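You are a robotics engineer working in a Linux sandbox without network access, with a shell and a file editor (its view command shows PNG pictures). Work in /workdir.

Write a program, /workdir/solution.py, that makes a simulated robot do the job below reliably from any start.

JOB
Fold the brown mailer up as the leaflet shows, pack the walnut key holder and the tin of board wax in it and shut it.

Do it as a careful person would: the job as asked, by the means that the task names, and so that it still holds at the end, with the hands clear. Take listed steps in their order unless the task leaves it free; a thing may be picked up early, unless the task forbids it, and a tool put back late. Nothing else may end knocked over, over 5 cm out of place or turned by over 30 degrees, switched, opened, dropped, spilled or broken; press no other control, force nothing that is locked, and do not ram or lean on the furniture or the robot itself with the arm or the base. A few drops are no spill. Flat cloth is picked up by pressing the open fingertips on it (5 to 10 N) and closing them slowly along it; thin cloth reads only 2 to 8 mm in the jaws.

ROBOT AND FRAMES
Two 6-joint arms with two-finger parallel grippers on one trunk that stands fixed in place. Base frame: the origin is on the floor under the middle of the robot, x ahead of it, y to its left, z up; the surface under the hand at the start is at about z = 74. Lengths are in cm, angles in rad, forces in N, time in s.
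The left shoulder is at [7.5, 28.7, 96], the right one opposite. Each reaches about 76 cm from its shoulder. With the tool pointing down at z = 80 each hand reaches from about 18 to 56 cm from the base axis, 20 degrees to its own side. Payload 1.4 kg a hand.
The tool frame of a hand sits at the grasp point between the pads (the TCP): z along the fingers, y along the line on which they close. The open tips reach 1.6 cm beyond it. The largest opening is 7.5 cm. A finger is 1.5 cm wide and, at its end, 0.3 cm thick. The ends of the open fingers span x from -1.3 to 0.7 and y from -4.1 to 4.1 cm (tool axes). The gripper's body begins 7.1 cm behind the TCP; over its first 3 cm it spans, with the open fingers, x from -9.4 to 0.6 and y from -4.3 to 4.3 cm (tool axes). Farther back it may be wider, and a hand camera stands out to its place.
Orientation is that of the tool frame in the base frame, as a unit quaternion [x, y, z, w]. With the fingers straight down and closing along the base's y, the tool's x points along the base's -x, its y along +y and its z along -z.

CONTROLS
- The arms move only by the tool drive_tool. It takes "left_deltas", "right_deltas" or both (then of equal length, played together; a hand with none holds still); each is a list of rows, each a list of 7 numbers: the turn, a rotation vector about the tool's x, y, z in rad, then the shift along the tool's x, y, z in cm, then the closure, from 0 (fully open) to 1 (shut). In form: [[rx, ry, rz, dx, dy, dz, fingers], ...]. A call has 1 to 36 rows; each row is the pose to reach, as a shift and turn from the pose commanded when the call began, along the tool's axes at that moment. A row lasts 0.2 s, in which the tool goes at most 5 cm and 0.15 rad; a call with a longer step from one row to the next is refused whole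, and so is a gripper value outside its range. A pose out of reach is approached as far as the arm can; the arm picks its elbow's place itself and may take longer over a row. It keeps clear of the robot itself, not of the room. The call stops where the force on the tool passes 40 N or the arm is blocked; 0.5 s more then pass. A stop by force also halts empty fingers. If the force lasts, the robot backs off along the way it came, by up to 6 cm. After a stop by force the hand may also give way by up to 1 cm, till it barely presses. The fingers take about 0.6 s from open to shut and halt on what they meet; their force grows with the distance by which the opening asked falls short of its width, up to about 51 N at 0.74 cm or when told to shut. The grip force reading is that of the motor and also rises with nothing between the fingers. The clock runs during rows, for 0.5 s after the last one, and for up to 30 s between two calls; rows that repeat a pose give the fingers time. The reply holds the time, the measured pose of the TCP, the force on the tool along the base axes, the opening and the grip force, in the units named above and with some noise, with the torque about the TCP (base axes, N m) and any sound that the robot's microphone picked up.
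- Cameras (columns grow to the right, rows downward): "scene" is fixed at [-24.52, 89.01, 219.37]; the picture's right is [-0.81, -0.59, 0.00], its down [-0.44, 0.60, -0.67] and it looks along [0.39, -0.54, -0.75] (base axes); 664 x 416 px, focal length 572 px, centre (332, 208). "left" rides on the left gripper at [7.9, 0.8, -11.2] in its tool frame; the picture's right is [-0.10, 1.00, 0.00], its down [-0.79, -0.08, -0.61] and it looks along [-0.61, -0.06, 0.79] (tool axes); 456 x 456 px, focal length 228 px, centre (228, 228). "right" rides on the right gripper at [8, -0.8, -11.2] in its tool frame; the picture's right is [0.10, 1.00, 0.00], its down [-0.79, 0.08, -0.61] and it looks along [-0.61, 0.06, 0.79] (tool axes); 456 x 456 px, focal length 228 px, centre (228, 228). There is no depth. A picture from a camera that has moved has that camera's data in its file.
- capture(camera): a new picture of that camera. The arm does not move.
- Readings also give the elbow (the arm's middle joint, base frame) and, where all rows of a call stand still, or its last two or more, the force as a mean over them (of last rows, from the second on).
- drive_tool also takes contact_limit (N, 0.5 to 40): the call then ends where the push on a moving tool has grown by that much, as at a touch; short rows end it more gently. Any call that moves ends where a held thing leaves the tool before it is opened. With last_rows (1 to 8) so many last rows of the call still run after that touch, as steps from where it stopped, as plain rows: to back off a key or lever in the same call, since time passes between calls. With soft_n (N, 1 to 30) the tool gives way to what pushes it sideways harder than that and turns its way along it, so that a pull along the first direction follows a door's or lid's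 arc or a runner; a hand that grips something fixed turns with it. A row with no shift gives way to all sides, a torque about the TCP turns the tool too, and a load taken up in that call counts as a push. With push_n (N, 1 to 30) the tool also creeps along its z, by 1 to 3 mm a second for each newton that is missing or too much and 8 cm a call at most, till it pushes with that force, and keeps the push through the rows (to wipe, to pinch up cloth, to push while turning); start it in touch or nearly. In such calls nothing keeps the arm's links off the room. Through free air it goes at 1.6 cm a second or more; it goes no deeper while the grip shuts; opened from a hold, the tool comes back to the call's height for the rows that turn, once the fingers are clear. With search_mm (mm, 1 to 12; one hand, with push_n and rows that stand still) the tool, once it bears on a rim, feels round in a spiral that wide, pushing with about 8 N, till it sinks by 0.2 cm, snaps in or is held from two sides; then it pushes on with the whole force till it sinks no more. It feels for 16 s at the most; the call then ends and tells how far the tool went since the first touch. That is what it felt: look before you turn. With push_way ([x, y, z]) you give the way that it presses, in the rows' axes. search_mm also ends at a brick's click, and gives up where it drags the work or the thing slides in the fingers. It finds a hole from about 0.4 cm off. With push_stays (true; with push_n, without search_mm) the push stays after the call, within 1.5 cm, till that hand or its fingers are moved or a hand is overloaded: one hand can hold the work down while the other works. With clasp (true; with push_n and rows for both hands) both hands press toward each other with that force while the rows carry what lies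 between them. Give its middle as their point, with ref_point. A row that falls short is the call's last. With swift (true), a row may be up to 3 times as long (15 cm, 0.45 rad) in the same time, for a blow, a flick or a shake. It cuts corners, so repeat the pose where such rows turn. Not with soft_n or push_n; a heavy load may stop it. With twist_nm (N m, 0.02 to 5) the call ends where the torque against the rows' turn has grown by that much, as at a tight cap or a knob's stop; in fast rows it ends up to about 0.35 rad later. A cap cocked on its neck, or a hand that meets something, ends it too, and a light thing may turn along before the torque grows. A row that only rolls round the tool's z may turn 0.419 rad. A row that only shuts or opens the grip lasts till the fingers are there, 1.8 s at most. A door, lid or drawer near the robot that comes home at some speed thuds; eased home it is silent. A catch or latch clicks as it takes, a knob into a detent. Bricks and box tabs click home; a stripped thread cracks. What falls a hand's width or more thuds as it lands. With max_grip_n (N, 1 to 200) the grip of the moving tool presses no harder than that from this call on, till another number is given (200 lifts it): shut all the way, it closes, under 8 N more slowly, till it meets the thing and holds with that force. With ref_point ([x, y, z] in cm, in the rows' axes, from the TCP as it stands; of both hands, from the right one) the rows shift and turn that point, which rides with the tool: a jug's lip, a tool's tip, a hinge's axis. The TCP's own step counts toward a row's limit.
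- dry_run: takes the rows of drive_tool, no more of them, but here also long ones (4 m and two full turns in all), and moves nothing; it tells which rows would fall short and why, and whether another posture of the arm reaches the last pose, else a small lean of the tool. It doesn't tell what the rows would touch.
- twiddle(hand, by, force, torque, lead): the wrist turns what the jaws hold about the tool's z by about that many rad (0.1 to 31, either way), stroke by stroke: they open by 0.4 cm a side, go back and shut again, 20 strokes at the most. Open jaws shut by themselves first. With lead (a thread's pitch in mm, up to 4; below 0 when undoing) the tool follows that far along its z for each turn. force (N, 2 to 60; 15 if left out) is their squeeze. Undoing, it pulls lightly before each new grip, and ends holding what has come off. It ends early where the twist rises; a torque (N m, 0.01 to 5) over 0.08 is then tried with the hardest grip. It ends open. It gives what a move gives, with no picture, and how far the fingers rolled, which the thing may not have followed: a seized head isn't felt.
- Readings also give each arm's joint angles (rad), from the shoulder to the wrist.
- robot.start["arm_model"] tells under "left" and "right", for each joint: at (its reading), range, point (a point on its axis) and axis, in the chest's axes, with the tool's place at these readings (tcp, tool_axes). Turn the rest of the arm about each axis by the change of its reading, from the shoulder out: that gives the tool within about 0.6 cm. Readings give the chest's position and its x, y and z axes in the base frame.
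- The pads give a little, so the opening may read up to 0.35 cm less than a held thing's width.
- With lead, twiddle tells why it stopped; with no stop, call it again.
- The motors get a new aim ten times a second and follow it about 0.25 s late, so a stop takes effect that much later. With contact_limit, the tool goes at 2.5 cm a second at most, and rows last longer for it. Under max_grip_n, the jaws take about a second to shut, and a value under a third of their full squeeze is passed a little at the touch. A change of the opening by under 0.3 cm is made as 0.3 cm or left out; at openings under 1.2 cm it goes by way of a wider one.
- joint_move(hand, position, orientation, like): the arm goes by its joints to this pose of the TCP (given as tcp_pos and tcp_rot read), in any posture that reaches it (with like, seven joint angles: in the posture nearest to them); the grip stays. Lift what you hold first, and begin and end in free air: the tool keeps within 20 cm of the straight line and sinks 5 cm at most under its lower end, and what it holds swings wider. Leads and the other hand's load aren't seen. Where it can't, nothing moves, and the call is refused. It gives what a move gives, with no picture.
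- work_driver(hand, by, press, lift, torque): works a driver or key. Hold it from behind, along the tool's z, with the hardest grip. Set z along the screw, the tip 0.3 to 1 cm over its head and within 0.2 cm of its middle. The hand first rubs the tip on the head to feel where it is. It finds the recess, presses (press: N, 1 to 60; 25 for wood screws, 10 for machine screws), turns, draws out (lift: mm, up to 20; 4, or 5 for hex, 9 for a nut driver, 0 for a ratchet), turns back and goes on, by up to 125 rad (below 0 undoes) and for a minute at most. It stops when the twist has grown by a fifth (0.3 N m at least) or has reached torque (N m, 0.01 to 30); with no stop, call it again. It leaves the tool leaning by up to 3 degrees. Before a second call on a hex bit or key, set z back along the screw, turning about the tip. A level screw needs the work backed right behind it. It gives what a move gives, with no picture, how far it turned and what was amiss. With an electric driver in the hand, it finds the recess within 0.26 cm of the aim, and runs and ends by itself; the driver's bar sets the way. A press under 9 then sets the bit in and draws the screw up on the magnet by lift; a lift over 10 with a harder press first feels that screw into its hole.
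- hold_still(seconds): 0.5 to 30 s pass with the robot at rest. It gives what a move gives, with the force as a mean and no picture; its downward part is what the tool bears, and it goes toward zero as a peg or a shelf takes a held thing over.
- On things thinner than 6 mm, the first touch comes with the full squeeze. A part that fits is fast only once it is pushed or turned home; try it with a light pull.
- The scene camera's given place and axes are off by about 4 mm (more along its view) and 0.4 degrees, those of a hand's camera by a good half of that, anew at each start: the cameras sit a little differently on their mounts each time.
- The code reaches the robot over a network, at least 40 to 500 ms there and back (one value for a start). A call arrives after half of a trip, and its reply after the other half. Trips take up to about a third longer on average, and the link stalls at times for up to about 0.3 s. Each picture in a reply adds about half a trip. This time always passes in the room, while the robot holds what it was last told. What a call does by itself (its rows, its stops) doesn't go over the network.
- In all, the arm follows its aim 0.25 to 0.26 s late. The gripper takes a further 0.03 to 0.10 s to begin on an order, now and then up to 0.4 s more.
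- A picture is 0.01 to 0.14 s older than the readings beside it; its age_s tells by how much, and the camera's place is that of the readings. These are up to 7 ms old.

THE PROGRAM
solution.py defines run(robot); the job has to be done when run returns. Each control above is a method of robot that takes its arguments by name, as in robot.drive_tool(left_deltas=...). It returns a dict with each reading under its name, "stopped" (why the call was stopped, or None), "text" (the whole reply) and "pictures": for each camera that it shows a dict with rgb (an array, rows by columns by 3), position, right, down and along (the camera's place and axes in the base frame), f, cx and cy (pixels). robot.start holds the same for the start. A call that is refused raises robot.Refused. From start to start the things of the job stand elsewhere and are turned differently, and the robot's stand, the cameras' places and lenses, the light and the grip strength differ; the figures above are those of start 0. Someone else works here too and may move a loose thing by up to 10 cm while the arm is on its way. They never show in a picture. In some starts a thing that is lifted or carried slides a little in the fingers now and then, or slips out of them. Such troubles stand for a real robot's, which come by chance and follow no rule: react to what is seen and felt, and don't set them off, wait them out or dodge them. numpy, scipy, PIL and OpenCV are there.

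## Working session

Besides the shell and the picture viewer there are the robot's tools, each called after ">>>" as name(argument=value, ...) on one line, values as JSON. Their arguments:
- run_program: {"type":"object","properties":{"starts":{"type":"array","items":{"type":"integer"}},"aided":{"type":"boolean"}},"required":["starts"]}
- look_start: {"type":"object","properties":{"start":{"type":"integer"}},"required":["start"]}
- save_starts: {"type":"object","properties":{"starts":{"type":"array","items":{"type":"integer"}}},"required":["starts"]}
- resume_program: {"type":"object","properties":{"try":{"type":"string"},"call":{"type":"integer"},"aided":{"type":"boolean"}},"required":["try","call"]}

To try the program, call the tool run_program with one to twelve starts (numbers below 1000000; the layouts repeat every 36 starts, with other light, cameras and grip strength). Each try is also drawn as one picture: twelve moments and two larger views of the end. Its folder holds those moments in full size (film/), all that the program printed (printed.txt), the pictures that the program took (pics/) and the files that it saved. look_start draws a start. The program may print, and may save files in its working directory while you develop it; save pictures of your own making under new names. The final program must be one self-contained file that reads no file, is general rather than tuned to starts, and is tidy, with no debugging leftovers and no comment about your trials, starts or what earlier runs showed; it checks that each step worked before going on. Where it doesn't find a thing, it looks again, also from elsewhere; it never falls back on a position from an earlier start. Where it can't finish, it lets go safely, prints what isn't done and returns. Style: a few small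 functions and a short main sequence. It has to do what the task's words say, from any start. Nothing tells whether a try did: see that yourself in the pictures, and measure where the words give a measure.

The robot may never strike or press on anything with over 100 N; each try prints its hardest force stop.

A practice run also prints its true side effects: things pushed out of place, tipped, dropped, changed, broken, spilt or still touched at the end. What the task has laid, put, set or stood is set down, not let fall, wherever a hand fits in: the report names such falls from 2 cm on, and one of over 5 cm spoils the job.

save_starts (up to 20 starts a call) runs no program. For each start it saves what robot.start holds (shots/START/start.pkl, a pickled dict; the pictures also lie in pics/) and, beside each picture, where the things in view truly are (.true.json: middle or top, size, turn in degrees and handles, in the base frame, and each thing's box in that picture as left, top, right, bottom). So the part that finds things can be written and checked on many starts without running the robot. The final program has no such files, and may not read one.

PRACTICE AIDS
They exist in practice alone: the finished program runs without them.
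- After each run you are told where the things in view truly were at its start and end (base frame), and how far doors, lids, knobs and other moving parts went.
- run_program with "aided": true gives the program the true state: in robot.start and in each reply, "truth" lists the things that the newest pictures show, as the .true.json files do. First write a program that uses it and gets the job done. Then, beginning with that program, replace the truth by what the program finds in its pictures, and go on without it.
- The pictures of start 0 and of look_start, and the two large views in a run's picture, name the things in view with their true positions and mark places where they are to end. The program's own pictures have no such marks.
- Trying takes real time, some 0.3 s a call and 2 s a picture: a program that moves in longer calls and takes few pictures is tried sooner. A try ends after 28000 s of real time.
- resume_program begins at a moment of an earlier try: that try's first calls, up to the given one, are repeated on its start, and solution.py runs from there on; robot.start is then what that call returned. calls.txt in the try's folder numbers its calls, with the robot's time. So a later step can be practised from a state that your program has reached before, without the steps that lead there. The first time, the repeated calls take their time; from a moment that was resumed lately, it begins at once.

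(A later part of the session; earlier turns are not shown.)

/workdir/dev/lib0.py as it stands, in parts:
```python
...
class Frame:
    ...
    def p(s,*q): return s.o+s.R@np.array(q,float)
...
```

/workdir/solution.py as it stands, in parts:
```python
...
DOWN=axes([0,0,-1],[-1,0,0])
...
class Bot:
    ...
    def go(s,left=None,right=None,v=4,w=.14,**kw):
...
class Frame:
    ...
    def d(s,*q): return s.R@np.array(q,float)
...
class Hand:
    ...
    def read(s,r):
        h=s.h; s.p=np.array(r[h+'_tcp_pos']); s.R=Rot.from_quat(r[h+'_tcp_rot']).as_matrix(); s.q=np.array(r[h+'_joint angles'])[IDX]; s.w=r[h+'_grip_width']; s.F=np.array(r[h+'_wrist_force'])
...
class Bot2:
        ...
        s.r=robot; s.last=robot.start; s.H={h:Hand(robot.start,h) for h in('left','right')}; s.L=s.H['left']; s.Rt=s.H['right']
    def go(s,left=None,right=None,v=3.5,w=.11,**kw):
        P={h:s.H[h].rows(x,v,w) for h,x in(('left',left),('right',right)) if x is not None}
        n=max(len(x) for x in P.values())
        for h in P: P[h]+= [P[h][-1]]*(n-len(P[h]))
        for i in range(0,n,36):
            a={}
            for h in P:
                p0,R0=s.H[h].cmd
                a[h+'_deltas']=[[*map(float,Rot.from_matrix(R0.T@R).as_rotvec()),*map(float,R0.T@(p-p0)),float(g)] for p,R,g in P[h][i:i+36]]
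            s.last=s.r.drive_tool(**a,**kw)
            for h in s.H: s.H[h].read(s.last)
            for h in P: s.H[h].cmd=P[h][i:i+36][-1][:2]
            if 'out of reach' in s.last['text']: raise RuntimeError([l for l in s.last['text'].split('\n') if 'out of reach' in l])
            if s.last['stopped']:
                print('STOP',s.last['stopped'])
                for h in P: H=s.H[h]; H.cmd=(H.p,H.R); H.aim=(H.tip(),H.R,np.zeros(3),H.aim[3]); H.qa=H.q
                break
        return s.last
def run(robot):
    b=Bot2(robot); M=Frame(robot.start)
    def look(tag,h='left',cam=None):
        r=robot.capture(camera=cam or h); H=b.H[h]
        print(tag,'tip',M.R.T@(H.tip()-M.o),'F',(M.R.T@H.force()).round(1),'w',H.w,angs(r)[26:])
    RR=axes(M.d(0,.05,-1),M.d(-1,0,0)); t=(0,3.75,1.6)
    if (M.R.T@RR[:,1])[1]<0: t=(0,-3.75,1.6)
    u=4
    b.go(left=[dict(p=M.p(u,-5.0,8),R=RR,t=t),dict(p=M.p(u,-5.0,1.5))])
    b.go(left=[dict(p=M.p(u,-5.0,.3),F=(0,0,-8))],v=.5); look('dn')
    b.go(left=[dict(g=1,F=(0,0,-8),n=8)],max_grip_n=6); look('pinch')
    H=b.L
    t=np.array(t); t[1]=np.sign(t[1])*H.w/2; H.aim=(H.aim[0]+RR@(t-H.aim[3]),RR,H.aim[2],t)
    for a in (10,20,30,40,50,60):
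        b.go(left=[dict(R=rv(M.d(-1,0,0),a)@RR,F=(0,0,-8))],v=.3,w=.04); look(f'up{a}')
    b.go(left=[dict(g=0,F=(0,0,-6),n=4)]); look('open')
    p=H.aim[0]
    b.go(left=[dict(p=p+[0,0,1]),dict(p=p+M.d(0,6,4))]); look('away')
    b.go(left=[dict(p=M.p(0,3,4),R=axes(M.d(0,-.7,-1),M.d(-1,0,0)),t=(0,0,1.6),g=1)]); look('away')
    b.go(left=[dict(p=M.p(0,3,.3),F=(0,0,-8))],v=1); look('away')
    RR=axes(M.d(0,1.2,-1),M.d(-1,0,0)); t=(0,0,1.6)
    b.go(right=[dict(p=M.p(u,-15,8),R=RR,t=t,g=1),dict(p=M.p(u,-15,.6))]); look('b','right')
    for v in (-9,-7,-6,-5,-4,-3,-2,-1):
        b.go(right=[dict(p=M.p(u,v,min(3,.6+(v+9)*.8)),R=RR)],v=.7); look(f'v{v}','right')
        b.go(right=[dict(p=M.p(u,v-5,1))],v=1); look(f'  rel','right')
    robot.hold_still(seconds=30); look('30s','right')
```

>>> run_program(starts=[27], aided=true)

```text
start 27: the program crashed; ended at 2 s after 1 calls; force stops 0; side effects: none; picture: runs/020_start27/film.png
truly, at the start (base frame, cm): brown mailer middle [36.9, 6.8, 74.1], turned 0.0 degrees; walnut key holder middle [39.9, 43.6, 74.9], turned 96.0 degrees; brown mailer inside top [36.9, 7.2, 74.3], turned 0.0 degrees; tin of board wax middle [39.4, -25.7, 74.9], turned 128.0 degrees; brown mailer front wall middle [36.9, -2.3, 74.1], turned to 0.0 degrees (shut 90.0, open 0.0); brown mailer left front ear middle [24.8, -2.2, 74.1], turned to -0.0 degrees (shut 90.0, open 0.0); brown mailer lid middle [36.9, 24.7, 74.1], turned to -0.0 degrees (shut 90.0, open 0.0); brown mailer back wall middle [36.9, 15.8, 74.1], turned to -0.0 degrees (shut 90.0, open 0.0); brown mailer left lid wing middle [25.9, 24.8, 74.1], turned to 0.0 degrees (shut 90.0, open 0.0); brown mailer left back ear middle [24.8, 15.7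, 74.1], turned to 0.0 degrees (shut 90.0, open 0.0); brown mailer left outer wall middle [23.9, 6.8, 74.1], turned to -0.0 degrees (shut 90.0, open 0.0); brown mailer right front ear middle [49.0, -2.2, 74.1], turned to -0.0 degrees (shut 90.0, open 0.0); brown mailer tuck flap middle [36.9, 33.2, 74.1], turned to -0.0 degrees (shut 90.0, open 0.0); brown mailer left wall top middle [20.4, 6.8, 74.1], turned to -0.0 degrees (shut 90.0, open 0.0); brown mailer right lid wing middle [48.0, 24.8, 74.1], turned to 0.0 degrees (shut 90.0, open 0.0); brown mailer right back ear middle [49.0, 15.7, 74.1], turned to 0.0 degrees (shut 90.0, open 0.0)
truly, at the end (base frame, cm): brown mailer middle [36.9, 6.8, 74.1], turned 0.0 degrees; walnut key holder middle [39.9, 43.6, 74.9], turned 96.0 degrees; brown mailer inside top [36.9, 7.2, 74.3], turned 0.0 degrees; tin of board wax middle [39.4, -25.7, 74.9], turned 128.0 degrees; brown mailer front wall middle [36.9, -2.3, 74.1], turned to 0.0 degrees (shut 90.0, open 0.0); brown mailer back wall middle [36.9, 15.8, 74.1], turned to -0.0 degrees (shut 90.0, open 0.0); brown mailer right outer wall middle [49.9, 6.8, 74.1], turned to -0.0 degrees (shut 90.0, open 0.0); brown mailer right front ear middle [49.0, -2.2, 74.1], turned to -0.0 degrees (shut 90.0, open 0.0); brown mailer right back ear middle [49.0, 15.7, 74.1], turned to 0.0 degrees (shut 90.0, open 0.0); brown mailer right wall top middle [53.4, 6.8, 74.1], turned to 0.0 degrees (shut 90.0, open 0.0); brown mailer left outer wall middle [23.9, 6.8, 74.1], turned to -0.0 degrees (shut 90.0, open 0.0); brown mailer left front ear middle [24.8, -2.2, 74.1], turned to -0.0 degrees (shut 90.0, open 0.0); brown mailer left back ear middle [24.8, 15.7, 74.1], turned to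 0.0 degrees (shut 90.0, open 0.0); brown mailer right inner wall middle [56.8, 6.8, 74.1], turned to 0.0 degrees (shut 90.0, open 0.0); brown mailer left wall top middle [20.4, 6.8, 74.1], turned to -0.0 degrees (shut 90.0, open 0.0); brown mailer lid middle [36.9, 24.7, 74.1], turned to -0.0 degrees (shut 90.0, open 0.0)
truly, parts that move: brown mailer front wall turns from 90 (shut) to 0 (open) degrees: 0 at the start, 0 to 0 on the way, 0 at the end; brown mailer left front ear turns from 90 (shut) to 0 (open) degrees: -0 at the start, -0 to -0 on the way, -0 at the end; brown mailer lid turns from 90 (shut) to 0 (open) degrees: -0 at the start, -0 to -0 on the way, -0 at the end; brown mailer back wall turns from 90 (shut) to 0 (open) degrees: -0 at the start, -0 to -0 on the way, -0 at the end; brown mailer left lid wing turns from 90 (shut) to 0 (open) degrees: 0 at the start, 0 to 0 on the way, 0 at the end; brown mailer left back ear turns from 90 (shut) to 0 (open) degrees: 0 at the start, 0 to 0 on the way, 0 at the end; brown mailer left outer wall turns from 90 (shut) to 0 (open) degrees: -0 at the start, -0 to -0 on the way, -0 at the end; brown mailer right front ear turns from 90 (shut) to 0 (open) degrees: -0 at the start, -0 to -0 on the way, -0 at the end
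Traceback (most recent call last):
  File "solution.py", line 155, in run
    b.go(left=[dict(p=M.p(u,-5.0,8),R=RR,t=t),dict(p=M.p(u,-5.0,1.5))])
    ~~~~^^^^^^^^^^^^^^^^^^^^^^^^^^^^^^^^^^^^^^^^^^^^^^^^^^^^^^^^^^^^^^^
  File "solution.py", line 141, in go
    if 'out of reach' in s.last['text']: raise RuntimeError([l for l in s.last['text'].split('\n') if 'out of reach' in l])
                                         ^^^^^^^^^^^^^^^^^^^^^^^^^^^^^^^^^^^^^^^^^^^^^^^^^^^^^^^^^^^^^^^^^^^^^^^^^^^^^^^^^^
RuntimeError: ['left hand out of reach, approached as far as the arm can: row 7 (row 7: the arm would meet the other arm; short by 2.9 cm and 0.0 rad)']
```

```bash
cd /workdir; python3 - <<'EOF'
s=open('solution.py').read()
s=s.replace("    u=4\n","    u=4\n    b.go(right=[dict(p=(36,-30,90),R=DOWN)])\n")
open('solution.py','w').write(s)
EOF
```

```text
(no output)
```

>>> run_program(starts=[27], aided=true)

```text
start 27: the program crashed; ended at 30 s after 21 calls; force stops 0; side effects: order box front is still touched; picture: runs/021_start27/film.png
truly, at the start (base frame, cm): brown mailer middle [36.9, 6.8, 74.1], turned 0.0 degrees; walnut key holder middle [39.9, 43.6, 74.9], turned 96.0 degrees; brown mailer inside top [36.9, 7.2, 74.3], turned 0.0 degrees; tin of board wax middle [39.4, -25.7, 74.9], turned 128.0 degrees; brown mailer front wall middle [36.9, -2.3, 74.1], turned to 0.0 degrees (shut 90.0, open 0.0); brown mailer left front ear middle [24.8, -2.2, 74.1], turned to -0.0 degrees (shut 90.0, open 0.0); brown mailer lid middle [36.9, 24.7, 74.1], turned to -0.0 degrees (shut 90.0, open 0.0); brown mailer back wall middle [36.9, 15.8, 74.1], turned to -0.0 degrees (shut 90.0, open 0.0); brown mailer left lid wing middle [25.9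, 24.8, 74.1], turned to 0.0 degrees (shut 90.0, open 0.0); brown mailer left back ear middle [24.8, 15.7, 74.1], turned to 0.0 degrees (shut 90.0, open 0.0); brown mailer left outer wall middle [23.9, 6.8, 74.1], turned to -0.0 degrees (shut 90.0, open 0.0); brown mailer right front ear middle [49.0, -2.2, 74.1], turned to -0.0 degrees (shut 90.0, open 0.0); brown mailer tuck flap middle [36.9, 33.2, 74.1], turned to -0.0 degrees (shut 90.0, open 0.0); brown mailer left wall top middle [20.4, 6.8, 74.1], turned to -0.0 degrees (shut 90.0, open 0.0); brown mailer right lid wing middle [48.0, 24.8, 74.1], turned to 0.0 degrees (shut 90.0, open 0.0); brown mailer right back ear middle [49.0, 15.7, 74.1], turned to 0.0 degrees (shut 90.0, open 0.0)
truly, at the end (base frame, cm): brown mailer middle [37.0, 8.1, 74.2], turned 1.0 degrees; walnut key holder middle [39.9, 43.7, 74.9], turned 96.0 degrees; brown mailer inside top [37.0, 8.5, 74.3], turned 1.0 degrees; tin of board wax middle [39.4, -25.7, 74.9], turned 128.0 degrees; brown mailer front wall middle [37.2, -0.9, 74.1], turned to -0.0 degrees (shut 90.0, open 0.0); brown mailer right front ear middle [49.3, -0.5, 74.2], turned to 0.0 degrees (shut 90.0, open 0.0); brown mailer right outer wall middle [50.0, 8.4, 74.2], turned to 0.0 degrees (shut 90.0, open 0.0); brown mailer left front ear middle [25.1, -1.0, 74.2], turned to 0.0 degrees (shut 90.0, open 0.0); brown mailer right wall top middle [53.5, 8.5, 74.2], turned to 0.0 degrees (shut 90.0, open 0.0); brown mailer right inner wall middle [57.0, 8.5, 74.2], turned to 0.0 degrees (shut 90.0, open 0.0); brown mailer left outer wall middle [24.0, 7.9, 74.2], turned to -0.0 degrees (shut 90.0, open 0.0); brown mailer back wall middle [36.9, 17.2, 74.2], turned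 to -0.0 degrees (shut 90.0, open 0.0); brown mailer right back ear middle [49.0, 17.3, 74.2], turned to 0.0 degrees (shut 90.0, open 0.0); brown mailer left wall top middle [20.6, 7.8, 74.2], turned to 0.0 degrees (shut 90.0, open 0.0); brown mailer left back ear middle [24.8, 16.8, 74.2], turned to 0.0 degrees (shut 90.0, open 0.0); brown mailer left inner wall middle [17.1, 7.8, 74.2], turned to 0.0 degrees (shut 90.0, open 0.0)
truly, parts that move: brown mailer front wall turns from 90 (shut) to 0 (open) degrees: 0 at the start, 0 to 0 on the way, -0 at the end; brown mailer left front ear turns from 90 (shut) to 0 (open) degrees: -0 at the start, -0 to -0 on the way, 0 at the end; brown mailer lid turns from 90 (shut) to 0 (open) degrees: -0 at the start, -0 to -0 on the way, -0 at the end; brown mailer back wall turns from 90 (shut) to 0 (open) degrees: -0 at the start, -0 to -0 on the way, -0 at the end; brown mailer left lid wing turns from 90 (shut) to 0 (open) degrees: 0 at the start, 0 to 0 on the way, 0 at the end; brown mailer left back ear turns from 90 (shut) to 0 (open) degrees: 0 at the start, 0 to 0 on the way, 0 at the end; brown mailer left outer wall turns from 90 (shut) to 0 (open) degrees: -0 at the start, -0 to -0 on the way, -0 at the end; brown mailer right front ear turns from 90 (shut) to 0 (open) degrees: -0 at the start, -0 to -0 on the way, 0 at the end
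dn tip [ 3.9  -5.3   0.93] F [  0.1   0.5 -11.6] w 7.48 
pinch tip [ 4.34 -7.12  0.34] F [ 0.2  2.6 -9.8] w 0.0 
up10 tip [  4.37 -10.64   0.74] F [ 0.6  2.1 -7.2] w 0.0 
up20 tip [  4.44 -10.48   0.92] F [ 0.5  2.2 -7.5] w 0.0 
up30 tip [  4.46 -10.32   1.09] F [ 0.4  2.5 -7.3] w 0.0 
up40 tip [  4.41 -10.1    1.22] F [ 0.4  3.2 -6.9] w 0.0 
up50 tip [ 4.31 -9.88  1.24] F [ 0.4  3.2 -7.1] w 0.0 
up60 tip [ 4.15 -9.6   1.31] F [ 0.4  2.8 -7.9] w 0.0 
open tip [  3.94 -10.88   4.58] F [  1.3   3.  -14.4] w 7.34 
Traceback (most recent call last):
  File "solution.py", line 165, in run
    b.go(left=[dict(p=p+[0,0,1]),dict(p=p+M.d(0,6,4))]); look('away')
    ~~~~^^^^^^^^^^^^^^^^^^^^^^^^^^^^^^^^^^^^^^^^^^^^^^^
  File "solution.py", line 138, in go
    s.last=s.r.drive_tool(**a,**kw)
           ~~~~~~~~~~~~~~^^^^^^^^^^
Refused: row 1 steps farther than a row can; nothing moved
```

```bash
cd /workdir; python3 dev/mp.py 021 left -r 1:4 -c 3 -s .9
```

```text
3
```

View /workdir/view/a.png

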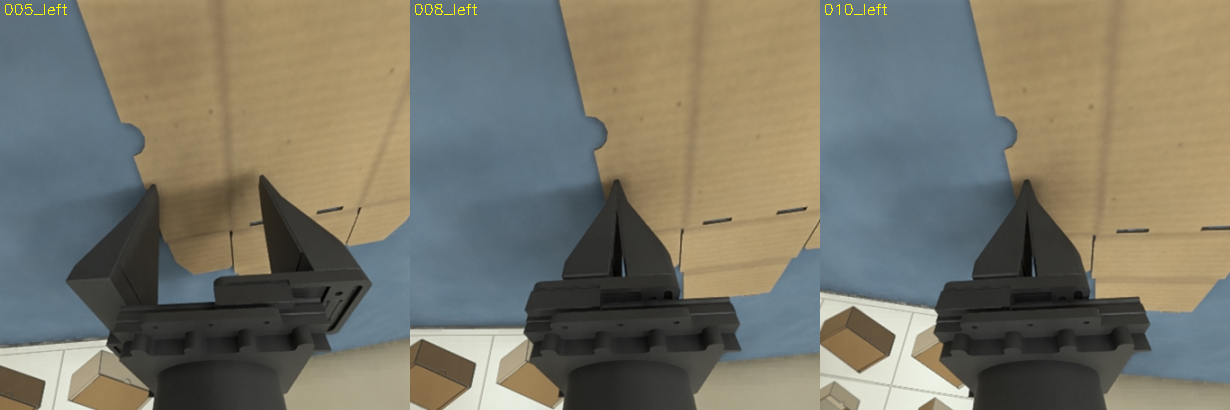

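```bash
cd /workdir; python3 - <<'EOF'
s=open('solution.py').read()
s=s.replace("-5.0,","-5.7,").replace("M.d(0,.05,-1)","M.d(0,-.02,-1)").replace("v=3.5,w=.11","v=3,w=.1")
s=s.replace("b.go(left=[dict(g=0,F=(0,0,-6),n=4)]); look('open')","b.go(left=[dict(g=0,F=(0,0,-6),n=4)]); look('open'); H.aim=(H.aim[0],H.aim[1],H.aim[2],t)")
s=s.replace("b.go(left=[dict(p=p+[0,0,1]),","b.go(left=[dict(p=p+[0,0,1],n=6),")
open('solution.py','w').write(s)
EOF
```

```text
(no output)
```

>>> run_program(starts=[27], aided=true)

```text
start 27: the program ran to its end; ended at 116 s after 62 calls; force stops 0; side effects: order box is still touched; picture: runs/022_start27/film.png
truly, at the start (base frame, cm): brown mailer middle [36.9, 6.8, 74.1], turned 0.0 degrees; walnut key holder middle [39.9, 43.6, 74.9], turned 96.0 degrees; brown mailer inside top [36.9, 7.2, 74.3], turned 0.0 degrees; tin of board wax middle [39.4, -25.7, 74.9], turned 128.0 degrees; brown mailer front wall middle [36.9, -2.3, 74.1], turned to 0.0 degrees (shut 90.0, open 0.0); brown mailer left front ear middle [24.8, -2.2, 74.1], turned to -0.0 degrees (shut 90.0, open 0.0); brown mailer lid middle [36.9, 24.7, 74.1], turned to -0.0 degrees (shut 90.0, open 0.0); brown mailer back wall middle [36.9, 15.8, 74.1], turned to -0.0 degrees (shut 90.0, open 0.0); brown mailer left lid wing middle [25.9, 24.8, 74.1], turned to 0.0 degrees (shut 90.0, open 0.0); brown mailer left back ear middle [24.8, 15.7, 74.1], turned to 0.0 degrees (shut 90.0, open 0.0); brown mailer left outer wall middle [23.9, 6.8, 74.1], turned to -0.0 degrees (shut 90.0, open 0.0); brown mailer right front ear middle [49.0, -2.2, 74.1], turned to -0.0 degrees (shut 90.0, open 0.0); brown mailer tuck flap middle [36.9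, 33.2, 74.1], turned to -0.0 degrees (shut 90.0, open 0.0); brown mailer left wall top middle [20.4, 6.8, 74.1], turned to -0.0 degrees (shut 90.0, open 0.0); brown mailer right lid wing middle [48.0, 24.8, 74.1], turned to 0.0 degrees (shut 90.0, open 0.0); brown mailer right back ear middle [49.0, 15.7, 74.1], turned to 0.0 degrees (shut 90.0, open 0.0)
truly, at the end (base frame, cm): brown mailer middle [36.4, 10.0, 74.1], turned 2.0 degrees; walnut key holder middle [39.7, 46.2, 74.9], turned 92.0 degrees; brown mailer inside top [36.4, 10.4, 74.3], turned 2.0 degrees; tin of board wax middle [39.4, -25.7, 74.9], turned 128.0 degrees; brown mailer front wall middle [36.7, 1.0, 74.2], turned to 0.1 degrees (shut 90.0, open 0.0); brown mailer back wall middle [36.1, 19.1, 74.2], turned to 0.0 degrees (shut 90.0, open 0.0); brown mailer right front ear middle [48.8, 1.5, 74.2], turned to 0.0 degrees (shut 90.0, open 0.0); brown mailer right outer wall middle [49.4, 10.4, 74.2], turned to 0.1 degrees (shut 90.0, open 0.0); brown mailer right back ear middle [48.3, 19.3, 74.2], turned to 0.0 degrees (shut 90.0, open 0.0); brown mailer left outer wall middle [23.4, 9.6, 74.2], turned to 0.0 degrees (shut 90.0, open 0.0); brown mailer lid middle [35.9, 28.0, 74.2], turned to -0.0 degrees (shut 90.0, open 0.0); brown mailer right wall top middle [52.9, 10.5, 74.2], turned to -0.0 degrees (shut 90.0, open 0.0); brown mailer left front ear middle [24.6, 0.7, 74.2], turned to 0.0 degrees (shut 90.0, open 0.0); brown mailer right inner wall middle [56.3, 10.6, 74.2], turned to 0.0 degrees (shut 90.0, open 0.0); brown mailer right lid wing middle [46.9, 28.4, 74.2], turned to 0.0 degrees (shut 90.0, open 0.0); brown mailer left lid wing middle [24.8, 27.7, 74.2], turned to 0.0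 degrees (shut 90.0, open 0.0)
truly, parts that move: brown mailer front wall turns from 90 (shut) to 0 (open) degrees: 0 at the start, -0.1 to 0.1 on the way, 0.1 at the end; brown mailer left front ear turns from 90 (shut) to 0 (open) degrees: -0 at the start, -0 to -0 on the way, 0 at the end; brown mailer lid turns from 90 (shut) to 0 (open) degrees: -0 at the start, -0 to -0 on the way, -0 at the end; brown mailer back wall turns from 90 (shut) to 0 (open) degrees: -0 at the start, -0 to -0 on the way, 0 at the end; brown mailer left lid wing turns from 90 (shut) to 0 (open) degrees: 0 at the start, 0 to 0 on the way, 0 at the end; brown mailer left back ear turns from 90 (shut) to 0 (open) degrees: 0 at the start, 0 to 0 on the way, 0 at the end; brown mailer left outer wall turns from 90 (shut) to 0 (open) degrees: -0 at the start, -0 to -0 on the way, 0 at the end; brown mailer right front ear turns from 90 (shut) to 0 (open) degrees: -0 at the start, -0 to -0 on the way, 0 at the end
dn tip [ 4.01 -5.81  0.48] F [ -0.4  -0.2 -10.8] w 7.48 
pinch tip [ 4.28 -6.9   0.24] F [ -0.4   1.1 -10. ] w 0.0 
up10 tip [  4.48 -10.36   0.79] F [ 0.1  1.2 -6.4] w 0.0 
up20 tip [  4.49 -10.18   1.01] F [ 0.1  0.9 -7.6] w 0.0 
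up30 tip [  4.48 -10.     1.12] F [ 0.2  0.7 -7.7] w 0.0 
up40 tip [ 4.36 -9.86  1.2 ] F [ 0.6  0.2 -7.3] w 0.0 
up50 tip [ 4.19 -9.64  1.25] F [ 0.3 -0.5 -8.8] w 0.0 
up60 tip [ 3.93 -9.45  1.32] F [ 0.5 -1.1 -9.6] w 0.0 
open tip [  3.87 -10.58   4.68] F [  1.3  -0.6 -15.2] w 7.31 
away tip [ 3.65 -3.82  4.95] F [-0.5  1.8 -2.1] w 7.45 
away tip [-0.15  3.2   4.04] F [-0.3 -1.5 -2.6] w 5.04 
away tip [-0.11  4.02  0.76] F [  0.8  -5.2 -12.8] w 0.28 
b tip [  3.76 -15.2    0.65] F [ 0.8  2.3 -0.8] w 0.0 
v-9 tip [ 3.88 -9.1   0.75] F [ 0.8  2.2 -1.5] w 0.0 
  rel tip [  3.87 -14.02   0.72] F [-0.5 -1.1  1. ] w 0.0 
v-7 tip [ 3.93 -7.07  2.16] F [ 0.4  1.6 -1.4] w 0.0 
  rel tip [  4.1  -11.94   1.05] F [-0.3 -0.7  0.6] w 0.0 
v-6 tip [ 3.69 -6.08  2.67] F [0.6 0.4 0.3] w 0.0 
  rel tip [  4.11 -10.86   1.15] F [-0.5 -1.5  1. ] w 0.0 
v-5 tip [ 3.95 -5.18  2.72] F [ 0.6  1.9 -0.6] w 0.0 
  rel tip [ 4.08 -9.94  1.1 ] F [-0.6 -1.1  0.5] w 0.0 
v-4 tip [ 3.66 -4.24  2.59] F [ 0.4  1.1 -0.4] w 0.0 
  rel tip [ 4.15 -8.88  1.08] F [-0.7 -1.3  0.7] w 0.0 
v-3 tip [ 3.86 -3.17  2.8 ] F [ 0.3  1.6 -0.7] w 0.0 
  rel tip [ 4.02 -7.91  1.06] F [-0.5 -1.5  1.1] w 0.0 
v-2 tip [ 3.95 -2.11  3.07] F [ 0.2  1.4 -0.9] w 0.0 
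  rel tip [ 4.01 -6.95  1.06] F [-0.6 -1.   0.3] w 0.0 
v-1 tip [ 3.94 -1.09  3.1 ] F [-0.2  1.  -1.4] w 0.0 
  rel tip [ 3.88 -5.96  1.04] F [-0.  -1.2  0.9] w 0.0 
30s tip [ 3.88 -5.96  1.04] F [-0.  -1.2  0.9] w 0.0
```

```bash
cd /workdir; python3 dev/mp.py 022 left -r 1:3 -c 2 -s 2.2 -k 100,100,356,300
```

```text
2
```

View /workdir/view/a.png

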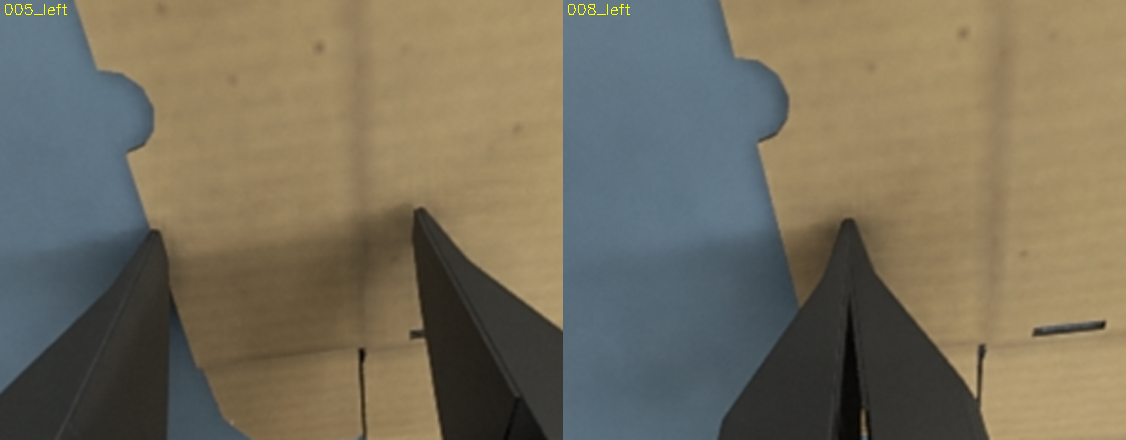

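```bash
cd /workdir; python3 - <<'EOF'
s=open('solution.py').read()
s=s.replace("-5.7,","-6.4,")
s=s.replace("    H=b.L\n","    H=b.L\n    if H.w<4: return\n")
s=s.replace("b.go(left=[dict(g=0,F=(0,0,-6),n=4)]); look('open'); H.aim=(H.aim[0],H.aim[1],H.aim[2],t)","b.go(left=[dict(g=0,F=(0,0,-6),t=t*[1,3.75/abs(t[1]),1],p=H.aim[0],n=4)]); look('open')")
open('solution.py','w').write(s)
EOF
```

```text
(no output)
```

>>> run_program(starts=[27], aided=true)

```text
start 27: the program ran to its end; ended at 118 s after 62 calls; force stops 0; side effects: order box is still touched; picture: runs/023_start27/film.png
truly, at the start (base frame, cm): brown mailer middle [36.9, 6.8, 74.1], turned 0.0 degrees; walnut key holder middle [39.9, 43.6, 74.9], turned 96.0 degrees; brown mailer inside top [36.9, 7.2, 74.3], turned 0.0 degrees; tin of board wax middle [39.4, -25.7, 74.9], turned 128.0 degrees; brown mailer front wall middle [36.9, -2.3, 74.1], turned to 0.0 degrees (shut 90.0, open 0.0); brown mailer left front ear middle [24.8, -2.2, 74.1], turned to -0.0 degrees (shut 90.0, open 0.0); brown mailer lid middle [36.9, 24.7, 74.1], turned to -0.0 degrees (shut 90.0, open 0.0); brown mailer back wall middle [36.9, 15.8, 74.1], turned to -0.0 degrees (shut 90.0, open 0.0); brown mailer left lid wing middle [25.9, 24.8, 74.1], turned to 0.0 degrees (shut 90.0, open 0.0); brown mailer left back ear middle [24.8, 15.7, 74.1], turned to 0.0 degrees (shut 90.0, open 0.0); brown mailer left outer wall middle [23.9, 6.8, 74.1], turned to -0.0 degrees (shut 90.0, open 0.0); brown mailer right front ear middle [49.0, -2.2, 74.1], turned to -0.0 degrees (shut 90.0, open 0.0); brown mailer tuck flap middle [36.9, 33.2, 74.1], turned to -0.0 degrees (shut 90.0, open 0.0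); brown mailer left wall top middle [20.4, 6.8, 74.1], turned to -0.0 degrees (shut 90.0, open 0.0); brown mailer right lid wing middle [48.0, 24.8, 74.1], turned to 0.0 degrees (shut 90.0, open 0.0); brown mailer right back ear middle [49.0, 15.7, 74.1], turned to 0.0 degrees (shut 90.0, open 0.0)
truly, at the end (base frame, cm): brown mailer middle [36.9, 5.5, 74.2], turned -1.0 degrees; walnut key holder middle [39.9, 43.6, 74.9], turned 96.0 degrees; brown mailer inside top [36.9, 5.9, 74.3], turned -1.0 degrees; tin of board wax middle [39.4, -25.7, 74.9], turned 128.0 degrees; brown mailer back wall middle [37.0, 14.6, 74.1], turned to 0.0 degrees (shut 90.0, open 0.0); brown mailer front wall middle [36.7, -3.5, 74.2], turned to -0.0 degrees (shut 90.0, open 0.0); brown mailer right front ear middle [48.8, -3.6, 74.2], turned to 0.0 degrees (shut 90.0, open 0.0); brown mailer right outer wall middle [49.9, 5.3, 74.2], turned to 0.0 degrees (shut 90.0, open 0.0); brown mailer lid middle [37.1, 23.5, 74.1], turned to -0.0 degrees (shut 90.0, open 0.0); brown mailer left back ear middle [24.9, 14.6, 74.2], turned to 0.0 degrees (shut 90.0, open 0.0); brown mailer right back ear middle [49.1, 14.3, 74.2], turned to 0.0 degrees (shut 90.0, open 0.0); brown mailer left outer wall middle [23.9, 5.7, 74.2], turned to 0.0 degrees (shut 90.0, open 0.0); brown mailer left lid wing middle [26.1, 23.7, 74.2], turned to 0.0 degrees (shut 90.0, open 0.0); brown mailer right lid wing middle [48.2, 23.4, 74.2], turned to 0.0 degrees (shut 90.0, open 0.0); brown mailer left front ear middle [24.6, -3.2, 74.2], turned to 0.1 degrees (shut 90.0, open 0.0); brown mailer tuck flap middle [37.3, 32.0, 74.1], turned to 0.0 degrees (shut 90.0, open 0.0)
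truly, parts that move: brown mailer front wall turns from 90 (shut) to 0 (open) degrees: 0 at the start, 0 to 0.2 on the way, -0 at the end; brown mailer left front ear turns from 90 (shut) to 0 (open) degrees: -0 at the start, -0 to 0.1 on the way, 0.1 at the end; brown mailer lid turns from 90 (shut) to 0 (open) degrees: -0 at the start, -0 to -0 on the way, -0 at the end; brown mailer back wall turns from 90 (shut) to 0 (open) degrees: -0 at the start, -0.1 to -0 on the way, 0 at the end; brown mailer left lid wing turns from 90 (shut) to 0 (open) degrees: 0 at the start, 0 to 0 on the way, 0 at the end; brown mailer left back ear turns from 90 (shut) to 0 (open) degrees: 0 at the start, 0 to 0 on the way, 0 at the end; brown mailer left outer wall turns from 90 (shut) to 0 (open) degrees: -0 at the start, -0 to -0 on the way, 0 at the end; brown mailer right front ear turns from 90 (shut) to 0 (open) degrees: -0 at the start, -0 to -0 on the way, 0 at the end
dn tip [ 3.92 -6.56  0.26] F [ -0.3  -0.1 -10.1] w 7.48 
pinch tip [ 3.92 -6.74  0.19] F [-0.2  0.2 -9. ] w 6.08 
up10 tip [ 4.13 -6.82  0.43] F [ 0.1 -0.6 -7.7] w 4.76 
up20 tip [ 4.   -6.04  0.11] F [-0.1 -1.4 -7. ] w 1.12 
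up30 tip [ 4.02 -6.04 -0.3 ] F [ 0.  -1.4 -6.5] w 0.0 
up40 tip [ 3.98 -6.11 -0.53] F [-0.1 -1.2 -5.5] w 0.0 
up50 tip [ 3.91 -6.1  -0.85] F [-0.1 -0.6 -4.5] w 0.0 
up60 tip [ 3.73 -6.3  -1.07] F [-0.1 -0.2 -4.1] w 0.0 
open tip [ 3.78 -7.8   1.46] F [ 0.1  0.4 -9.3] w 7.42 
away tip [ 3.94 -1.12  4.01] F [-0.2  1.   1.1] w 7.48 
away tip [-0.32  3.2   4.05] F [-0.1 -1.4 -2.3] w 3.58 
away tip [-0.27  3.96  0.64] F [  1.   -3.9 -10.5] w 0.0 
b tip [  3.97 -15.14   0.64] F [ 0.3  1.9 -0.6] w 0.0 
v-9 tip [ 3.84 -9.14  0.7 ] F [ 0.7  2.1 -1.4] w 0.0 
  rel tip [  3.83 -14.03   0.72] F [-0.4 -1.   0.9] w 0.0 
v-7 tip [ 3.99 -7.1   2.02] F [ 0.4  1.7 -1.2] w 0.0 
  rel tip [  3.89 -12.01   0.91] F [-0.3 -0.8  0.7] w 0.0 
v-6 tip [ 3.76 -6.12  2.68] F [ 0.7  1.4 -0.6] w 0.0 
  rel tip [  4.08 -10.93   1.19] F [-0.5 -1.   0.8] w 0.0 
v-5 tip [ 4.04 -5.06  2.93] F [ 0.4  1.7 -1.2] w 0.0 
  rel tip [ 4.04 -9.98  1.17] F [-0.6 -0.7  0.2] w 0.0 
v-4 tip [ 3.71 -4.22  2.65] F [ 0.6  1.4 -0.4] w 0.0 
  rel tip [ 4.1  -8.87  1.11] F [-0.4 -1.2  0.8] w 0.0 
v-3 tip [ 3.99 -3.17  2.85] F [ 0.2  1.5 -0.8] w 0.0 
  rel tip [ 3.92 -7.92  1.03] F [-0.6 -1.6  1.3] w 0.0 
v-2 tip [ 4.09 -2.04  3.17] F [ 0.   1.2 -1.1] w 0.0 
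  rel tip [ 4.08 -6.92  1.12] F [-0.4 -1.1  0.6] w 0.0 
v-1 tip [ 3.91 -1.13  3.05] F [-0.2  1.1 -1.4] w 0.0 
  rel tip [ 3.77 -5.98  0.98] F [-0.3 -1.5  1. ] w 0.0 
30s tip [ 3.77 -5.98  0.98] F [-0.3 -1.5  1. ] w 0.0
```

```bash
cd /workdir; mkdir -p src; cat > src/a_base.py <<'EOF'
import cv2
import numpy as np
from scipy.spatial.transform import Rotation

TABLE = 74.0
CARD = 0.3
UP = np.array([0.0, 0.0, 1.0])


def vec(*v):
    return np.array(v, float)


def unit(v):
    v = np.asarray(v, float)
    return v / np.linalg.norm(v)


def skew(a):
    return np.array([[0, -a[2], a[1]], [a[2], 0, -a[0]], [-a[1], a[0], 0]])


def rot(rotvec):
    return cv2.Rodrigues(np.asarray(rotvec, float))[0]


def rotvec(matrix):
    return Rotation.from_matrix(matrix).as_rotvec()


def turn(axis, degrees):
    return rot(unit(axis) * np.radians(degrees))


def axes(z, x):
    """The orientation with this z axis and an x axis as near to x as can be."""
    z = unit(z)
    x = unit(np.asarray(x, float) - z * np.dot(x, z))
    return np.column_stack([x, np.cross(z, x), z])


EOF
cat > src/b_model.py <<'EOF'
# The mailer, laid flat: u to the right, v toward the lid, from the middle of its floor.
def both_sides(half):
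    return half + [(-u, v) for u, v in half[::-1]]


def flat_panels():
    """name: (parent, a point of the crease, the way from the crease into the panel, outline)"""
    notch = [(np.sin(a), -12.2 + np.cos(a)) for a in np.radians([15, 45, 70, 90])]
    panels = {
        'floor': (None, None, None, both_sides([(9.82, -5.9), (9.82, 5.9)])),
        'front': ('floor', (0, -5.9), (0, -1), both_sides(notch + [(9.48, -12.2), (9.48, -5.9)])),
        'back': ('floor', (0, 5.9), (0, 1), both_sides([(9.48, 5.9), (9.48, 12.19)])),
        'lid': ('back', (0, 12.19), (0, 1), both_sides([(8.68, 12.19), (8.68, 23.64)])),
        'tuck': ('lid', (0, 23.64), (0, 1), both_sides([(8.2, 23.64), (8.2, 27.3), (7.6, 28.7), (6.2, 29.3)])),
    }
    ear = [(9.48, 6.25), (15.0, 6.25), (15.0, 10.5), (12.6, 12.0), (9.48, 12.0)]
    tabs = [(22.9, -4), (23.15, -4), (23.15, -2), (22.9, -2), (22.9, 2), (23.15, 2), (23.15, 4), (22.9, 4)]
    sided = {
        'front ear': ('front', 9.48, [(u, -v) for u, v in ear]),
        'back ear': ('back', 9.48, ear),
        'outer': ('floor', 9.82, [(9.82, -5.9), (16.13, -5.9), (16.13, 5.9), (9.82, 5.9)]),
        'top': ('outer', 16.13, [(16.13, -5.6), (16.8, -5.6), (16.8, 5.6), (16.13, 5.6)]),
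        'inner': ('top', 16.8, [(16.8, -5.6), (22.9, -5.35)] + tabs + [(22.9, 5.35), (16.8, 5.6)]),
        'wing': ('lid', 8.68, [(8.68, 12.3), (11, 13.4), (12.8, 15.1), (14.1, 17.2), (14.1, 21), (8.68, 23)]),
    }
    for side in (1, -1):
        for name, (parent, crease, outline) in sided.items():
            parent = parent if parent in panels else (parent, side)
            panels[name, side] = (parent, (side * crease, 0), (side, 0), [(side * u, v) for u, v in outline])
    return panels


PANELS = flat_panels()
NAMES = list(PANELS)
SLOTS = [[(s * u, c + v) for u, v in ((8.97, -1.2), (8.97, 1.2), (9.33, 1.2), (9.33, -1.2))] for s in (1, -1) for c in (3, -3)]
GRID, GRID_CORNER = 20, vec(-25, -14)


def panel_map():
    grid = np.full((45 * GRID, 50 * GRID), -1, np.int32)
    for index, outline in [(i, p[3]) for i, p in enumerate(PANELS.values())] + [(-1, s) for s in SLOTS]:
        cv2.fillPoly(grid, [np.int32((outline - GRID_CORNER) * GRID * 16)], index, shift=4)
    return grid


PANEL_MAP = panel_map()


def panel_at(flat):
    cell = np.clip(np.round((flat[..., :2] - GRID_CORNER) * GRID), 0, vec(*PANEL_MAP.shape[::-1]) - 1).astype(int)
    return PANEL_MAP[cell[..., 1], cell[..., 0]]


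def edge_samples(step=0.4):
    """Points along all panels' outlines: panel, flat place, outward normal, and whether on a crease."""
    rows = []
    for index, outline in [(i, p[3]) for i, p in enumerate(PANELS.values())] + [(0, s) for s in SLOTS]:
        for a, b in zip(np.array(outline), np.roll(outline, -1, 0)):
            count = int(np.linalg.norm(b - a) / step)
            for k in range(count):
                point, normal = a + (b - a) * (k + 0.5) / count, unit(b - a)[::-1] * (1, -1)
                if panel_at(point + 0.1 * normal) == index:
                    normal = -normal
                beyond = panel_at(point + 0.1 * normal)
                if beyond < index:
                    rows.append((index, *point, 0, *normal, 0, beyond >= 0))
    rows = np.array(rows)
    return rows[:, 0].astype(int), rows[:, 1:4], rows[:, 4:7], rows[:, 7] > 0


EDGE_PANEL, EDGE_POINT, EDGE_NORMAL, EDGE_CREASE = edge_samples()


def panel_poses(angles):
    """Each panel's turn and shift from flat, in the floor's frame, at these crease angles (degrees)."""
    turns, shifts = [np.eye(3)], [np.zeros(3)]
    for (parent, point, way, _), angle in list(zip(PANELS.values(), angles))[1:]:
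        i, point, bend = NAMES.index(parent), vec(*point, 0), turn(np.cross(vec(*way, 0), UP), angle)
        turns.append(turns[i] @ bend)
        shifts.append(shifts[i] + turns[i] @ (point - bend @ point))
    return np.array(turns), np.array(shifts)


def first_hit(poses, eye, rays):
    """The panel that each ray meets first (-1: none), and how many ray lengths away."""
    turns, shifts = poses
    origin = np.einsum('pji,pj->pi', turns, eye - shifts)[:, None]
    way = np.einsum('pji,nj->pni', turns, rays)
    reach = -origin[..., 2] / np.where(np.abs(way[..., 2]) < 1e-9, 1e-9, way[..., 2])
    hit = (panel_at(origin + way * reach[..., None]) == np.arange(len(turns))[:, None]) & (reach > 0)
    reach = np.where(hit, reach, np.inf)
    return np.where(hit.any(0), reach.argmin(0), -1), reach.min(0)


EOF
python3 - <<'EOF'
import pickle,numpy as np
L=pickle.load(open('/workdir/runs/013_start9/log.pkl','rb'))
print(len(L))
for e in L[:12]: print(e[0], list(e[1].keys()) if isinstance(e[1],dict) else e[1], list(e[2].keys())[:30] if e[2] else None)
c=[e for e in L if e[0]=='capture'][3][2]
print({k:(v if k!='rgb' else v.shape) for k,v in list(c['pictures'].values())[0].items()})
print([t for t in c['truth']][:3])
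EOF
cd /workdir; python3 dev/mp.py 013 left -r 1:40:4 -c 5 -s .6
```

```text
242
start [] ['stopped', 'text', 't', 'left_tcp_pos', 'left_tcp_rot', 'left_wrist_force', 'left_ft_torque', 'left_grip_width', 'left_grip_force', 'left_joint angles', 'left_elbow', 'right_tcp_pos', 'right_tcp_rot', 'right_wrist_force', 'right_ft_torque', 'right_grip_width', 'right_grip_force', 'right_joint angles', 'right_elbow', 'chest position', 'chest axes', 'truth', 'pictures', 'arm_model']
drive_tool ['left_deltas', 'right_deltas'] ['stopped', 'text', 't', 'left_tcp_pos', 'left_tcp_rot', 'left_wrist_force', 'left_ft_torque', 'left_grip_width', 'left_grip_force', 'left_joint angles', 'left_elbow', 'right_tcp_pos', 'right_tcp_rot', 'right_wrist_force', 'right_ft_torque', 'right_grip_width', 'right_grip_force', 'right_joint angles', 'right_elbow', "left joints allow a turn about the tool's z of", "right joints allow a turn about the tool's z of", 'chest position', 'chest axes', 'truth', 'pictures']
drive_tool ['left_deltas', 'right_deltas'] ['stopped', 'text', 't', 'left_tcp_pos', 'left_tcp_rot', 'left_wrist_force', 'left_ft_torque', 'left_grip_width', 'left_grip_force', 'left_joint angles', 'left_elbow', 'right_tcp_pos', 'right_tcp_rot', 'right_wrist_force', 'right_ft_torque', 'right_grip_width', 'right_grip_force', 'right_joint angles', 'right_elbow', "left joints allow a turn about the tool's z of", "right joints allow a turn about the tool's z of", 'chest position', 'chest axes', 'truth', 'pictures']
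note ('cmd', {'left': (array([38.59366159, 17.64955943, 82.16991803]), array([[-0.92566253, -0.34805411, -0.14834831],
       [-0.34892702,  0.93691559, -0.02095511],
       [ 0.14628336,  0.03236537, -0.98871313]])), 'right': (array([ 45.53847245, -17.2204531 ,  87.98325961]), array([[-0.92097192, -0.35471434, -0.16120937],
       [-0.3629409 ,  0.63051945,  0.68608974],
       [-0.14172022,  0.69037885, -0.70943105]]))}) None
capture ['camera'] ['stopped', 'text', 'taken', 'truth', 'pictures']
capture ['camera'] ['stopped', 'text', 'taken', 'truth', 'pictures']
drive_tool ['left_deltas', 'right_deltas'] ['stopped', 'text', 't', 'left_tcp_pos', 'left_tcp_rot', 'left_wrist_force', 'left_ft_torque', 'left_grip_width', 'left_grip_force', 'left_joint angles', 'left_elbow', 'right_tcp_pos', 'right_tcp_rot', 'right_wrist_force', 'right_ft_torque', 'right_grip_width', 'right_grip_force', 'right_joint angles', 'right_elbow', "left joints allow a turn about the tool's z of", "right joints allow a turn about the tool's z of", 'chest position', 'chest axes', 'truth', 'pictures']
note ('cmd', {'left': (array([38.26674729, 17.58475262, 82.56190576]), array([[-0.92034731, -0.36869381, -0.13048256],
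       [-0.37149876,  0.92842844, -0.00304973],
       [ 0.12226814,  0.0456673 , -0.99144591]])), 'right': (array([ 46.43928989, -16.56290121,  88.16194982]), array([[-0.91474565, -0.36542327, -0.17235497],
       [-0.38241115,  0.64539532,  0.66123112],
       [-0.13039215,  0.67076875, -0.73011449]]))}) None
drive_tool ['left_deltas', 'right_deltas'] ['stopped', 'text', 't', 'left_tcp_pos', 'left_tcp_rot', 'left_wrist_force', 'left_ft_torque', 'left_grip_width', 'left_grip_force', 'left_joint angles', 'left_elbow', 'right_tcp_pos', 'right_tcp_rot', 'right_wrist_force', 'right_ft_torque', 'right_grip_width', 'right_grip_force', 'right_joint angles', 'right_elbow', "left joints allow a turn about the tool's z of", "right joints allow a turn about the tool's z of", 'chest position', 'chest axes', 'truth', 'pictures']
note ('cmd', {'left': (array([39.39457533, 14.65307414, 84.7020362 ]), array([[-0.44578027,  0.86431323,  0.23290038],
       [ 0.66870246,  0.4945096 , -0.55524524],
       [-0.59507728, -0.09177632, -0.79841101]])), 'right': (array([ 40.90014048, -15.18364349,  82.54451827]), array([[-0.89893055, -0.40172105,  0.17476862],
       [-0.30773733,  0.86296411,  0.40073767],
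       [-0.3118038 ,  0.3064525 , -0.89936936]]))}) None
capture ['camera'] ['stopped', 'text', 'taken', 'truth', 'pictures']
capture ['camera'] ['stopped', 'text', 'taken', 'truth', 'pictures']
{'position': array([ 32.08, -23.05,  89.76]), 'right': array([-0.4836,  0.8272,  0.2861]), 'down': array([0.5876, 0.0646, 0.8066]), 'along': array([ 0.6488,  0.5582, -0.5173]), 'f': 228.0, 'cx': 228.0, 'cy': 228.0, 'age_s': 0.025, 'rgb': (456, 456, 3)}
[{'name': 'brown mailer', 'centre': [44.8, 1.3, 74.1], 'size': [19.6, 11.8, 0.3], 'yaw': -76.0, 'tilt': 0, 'foot_top_z': [74.0, 74.3]}, {'name': 'walnut key holder', 'centre': [42.8, 35.0, 74.9], 'size': [12.0, 4.2, 1.8], 'yaw': 156.0, 'tilt': 0, 'foot_top_z': [74.0, 75.8]}, {'name': 'brown mailer inside', 'top': [45.2, 1.4, 74.3], 'size': [15.2, 9.1], 'yaw': -76.0}]
10
```

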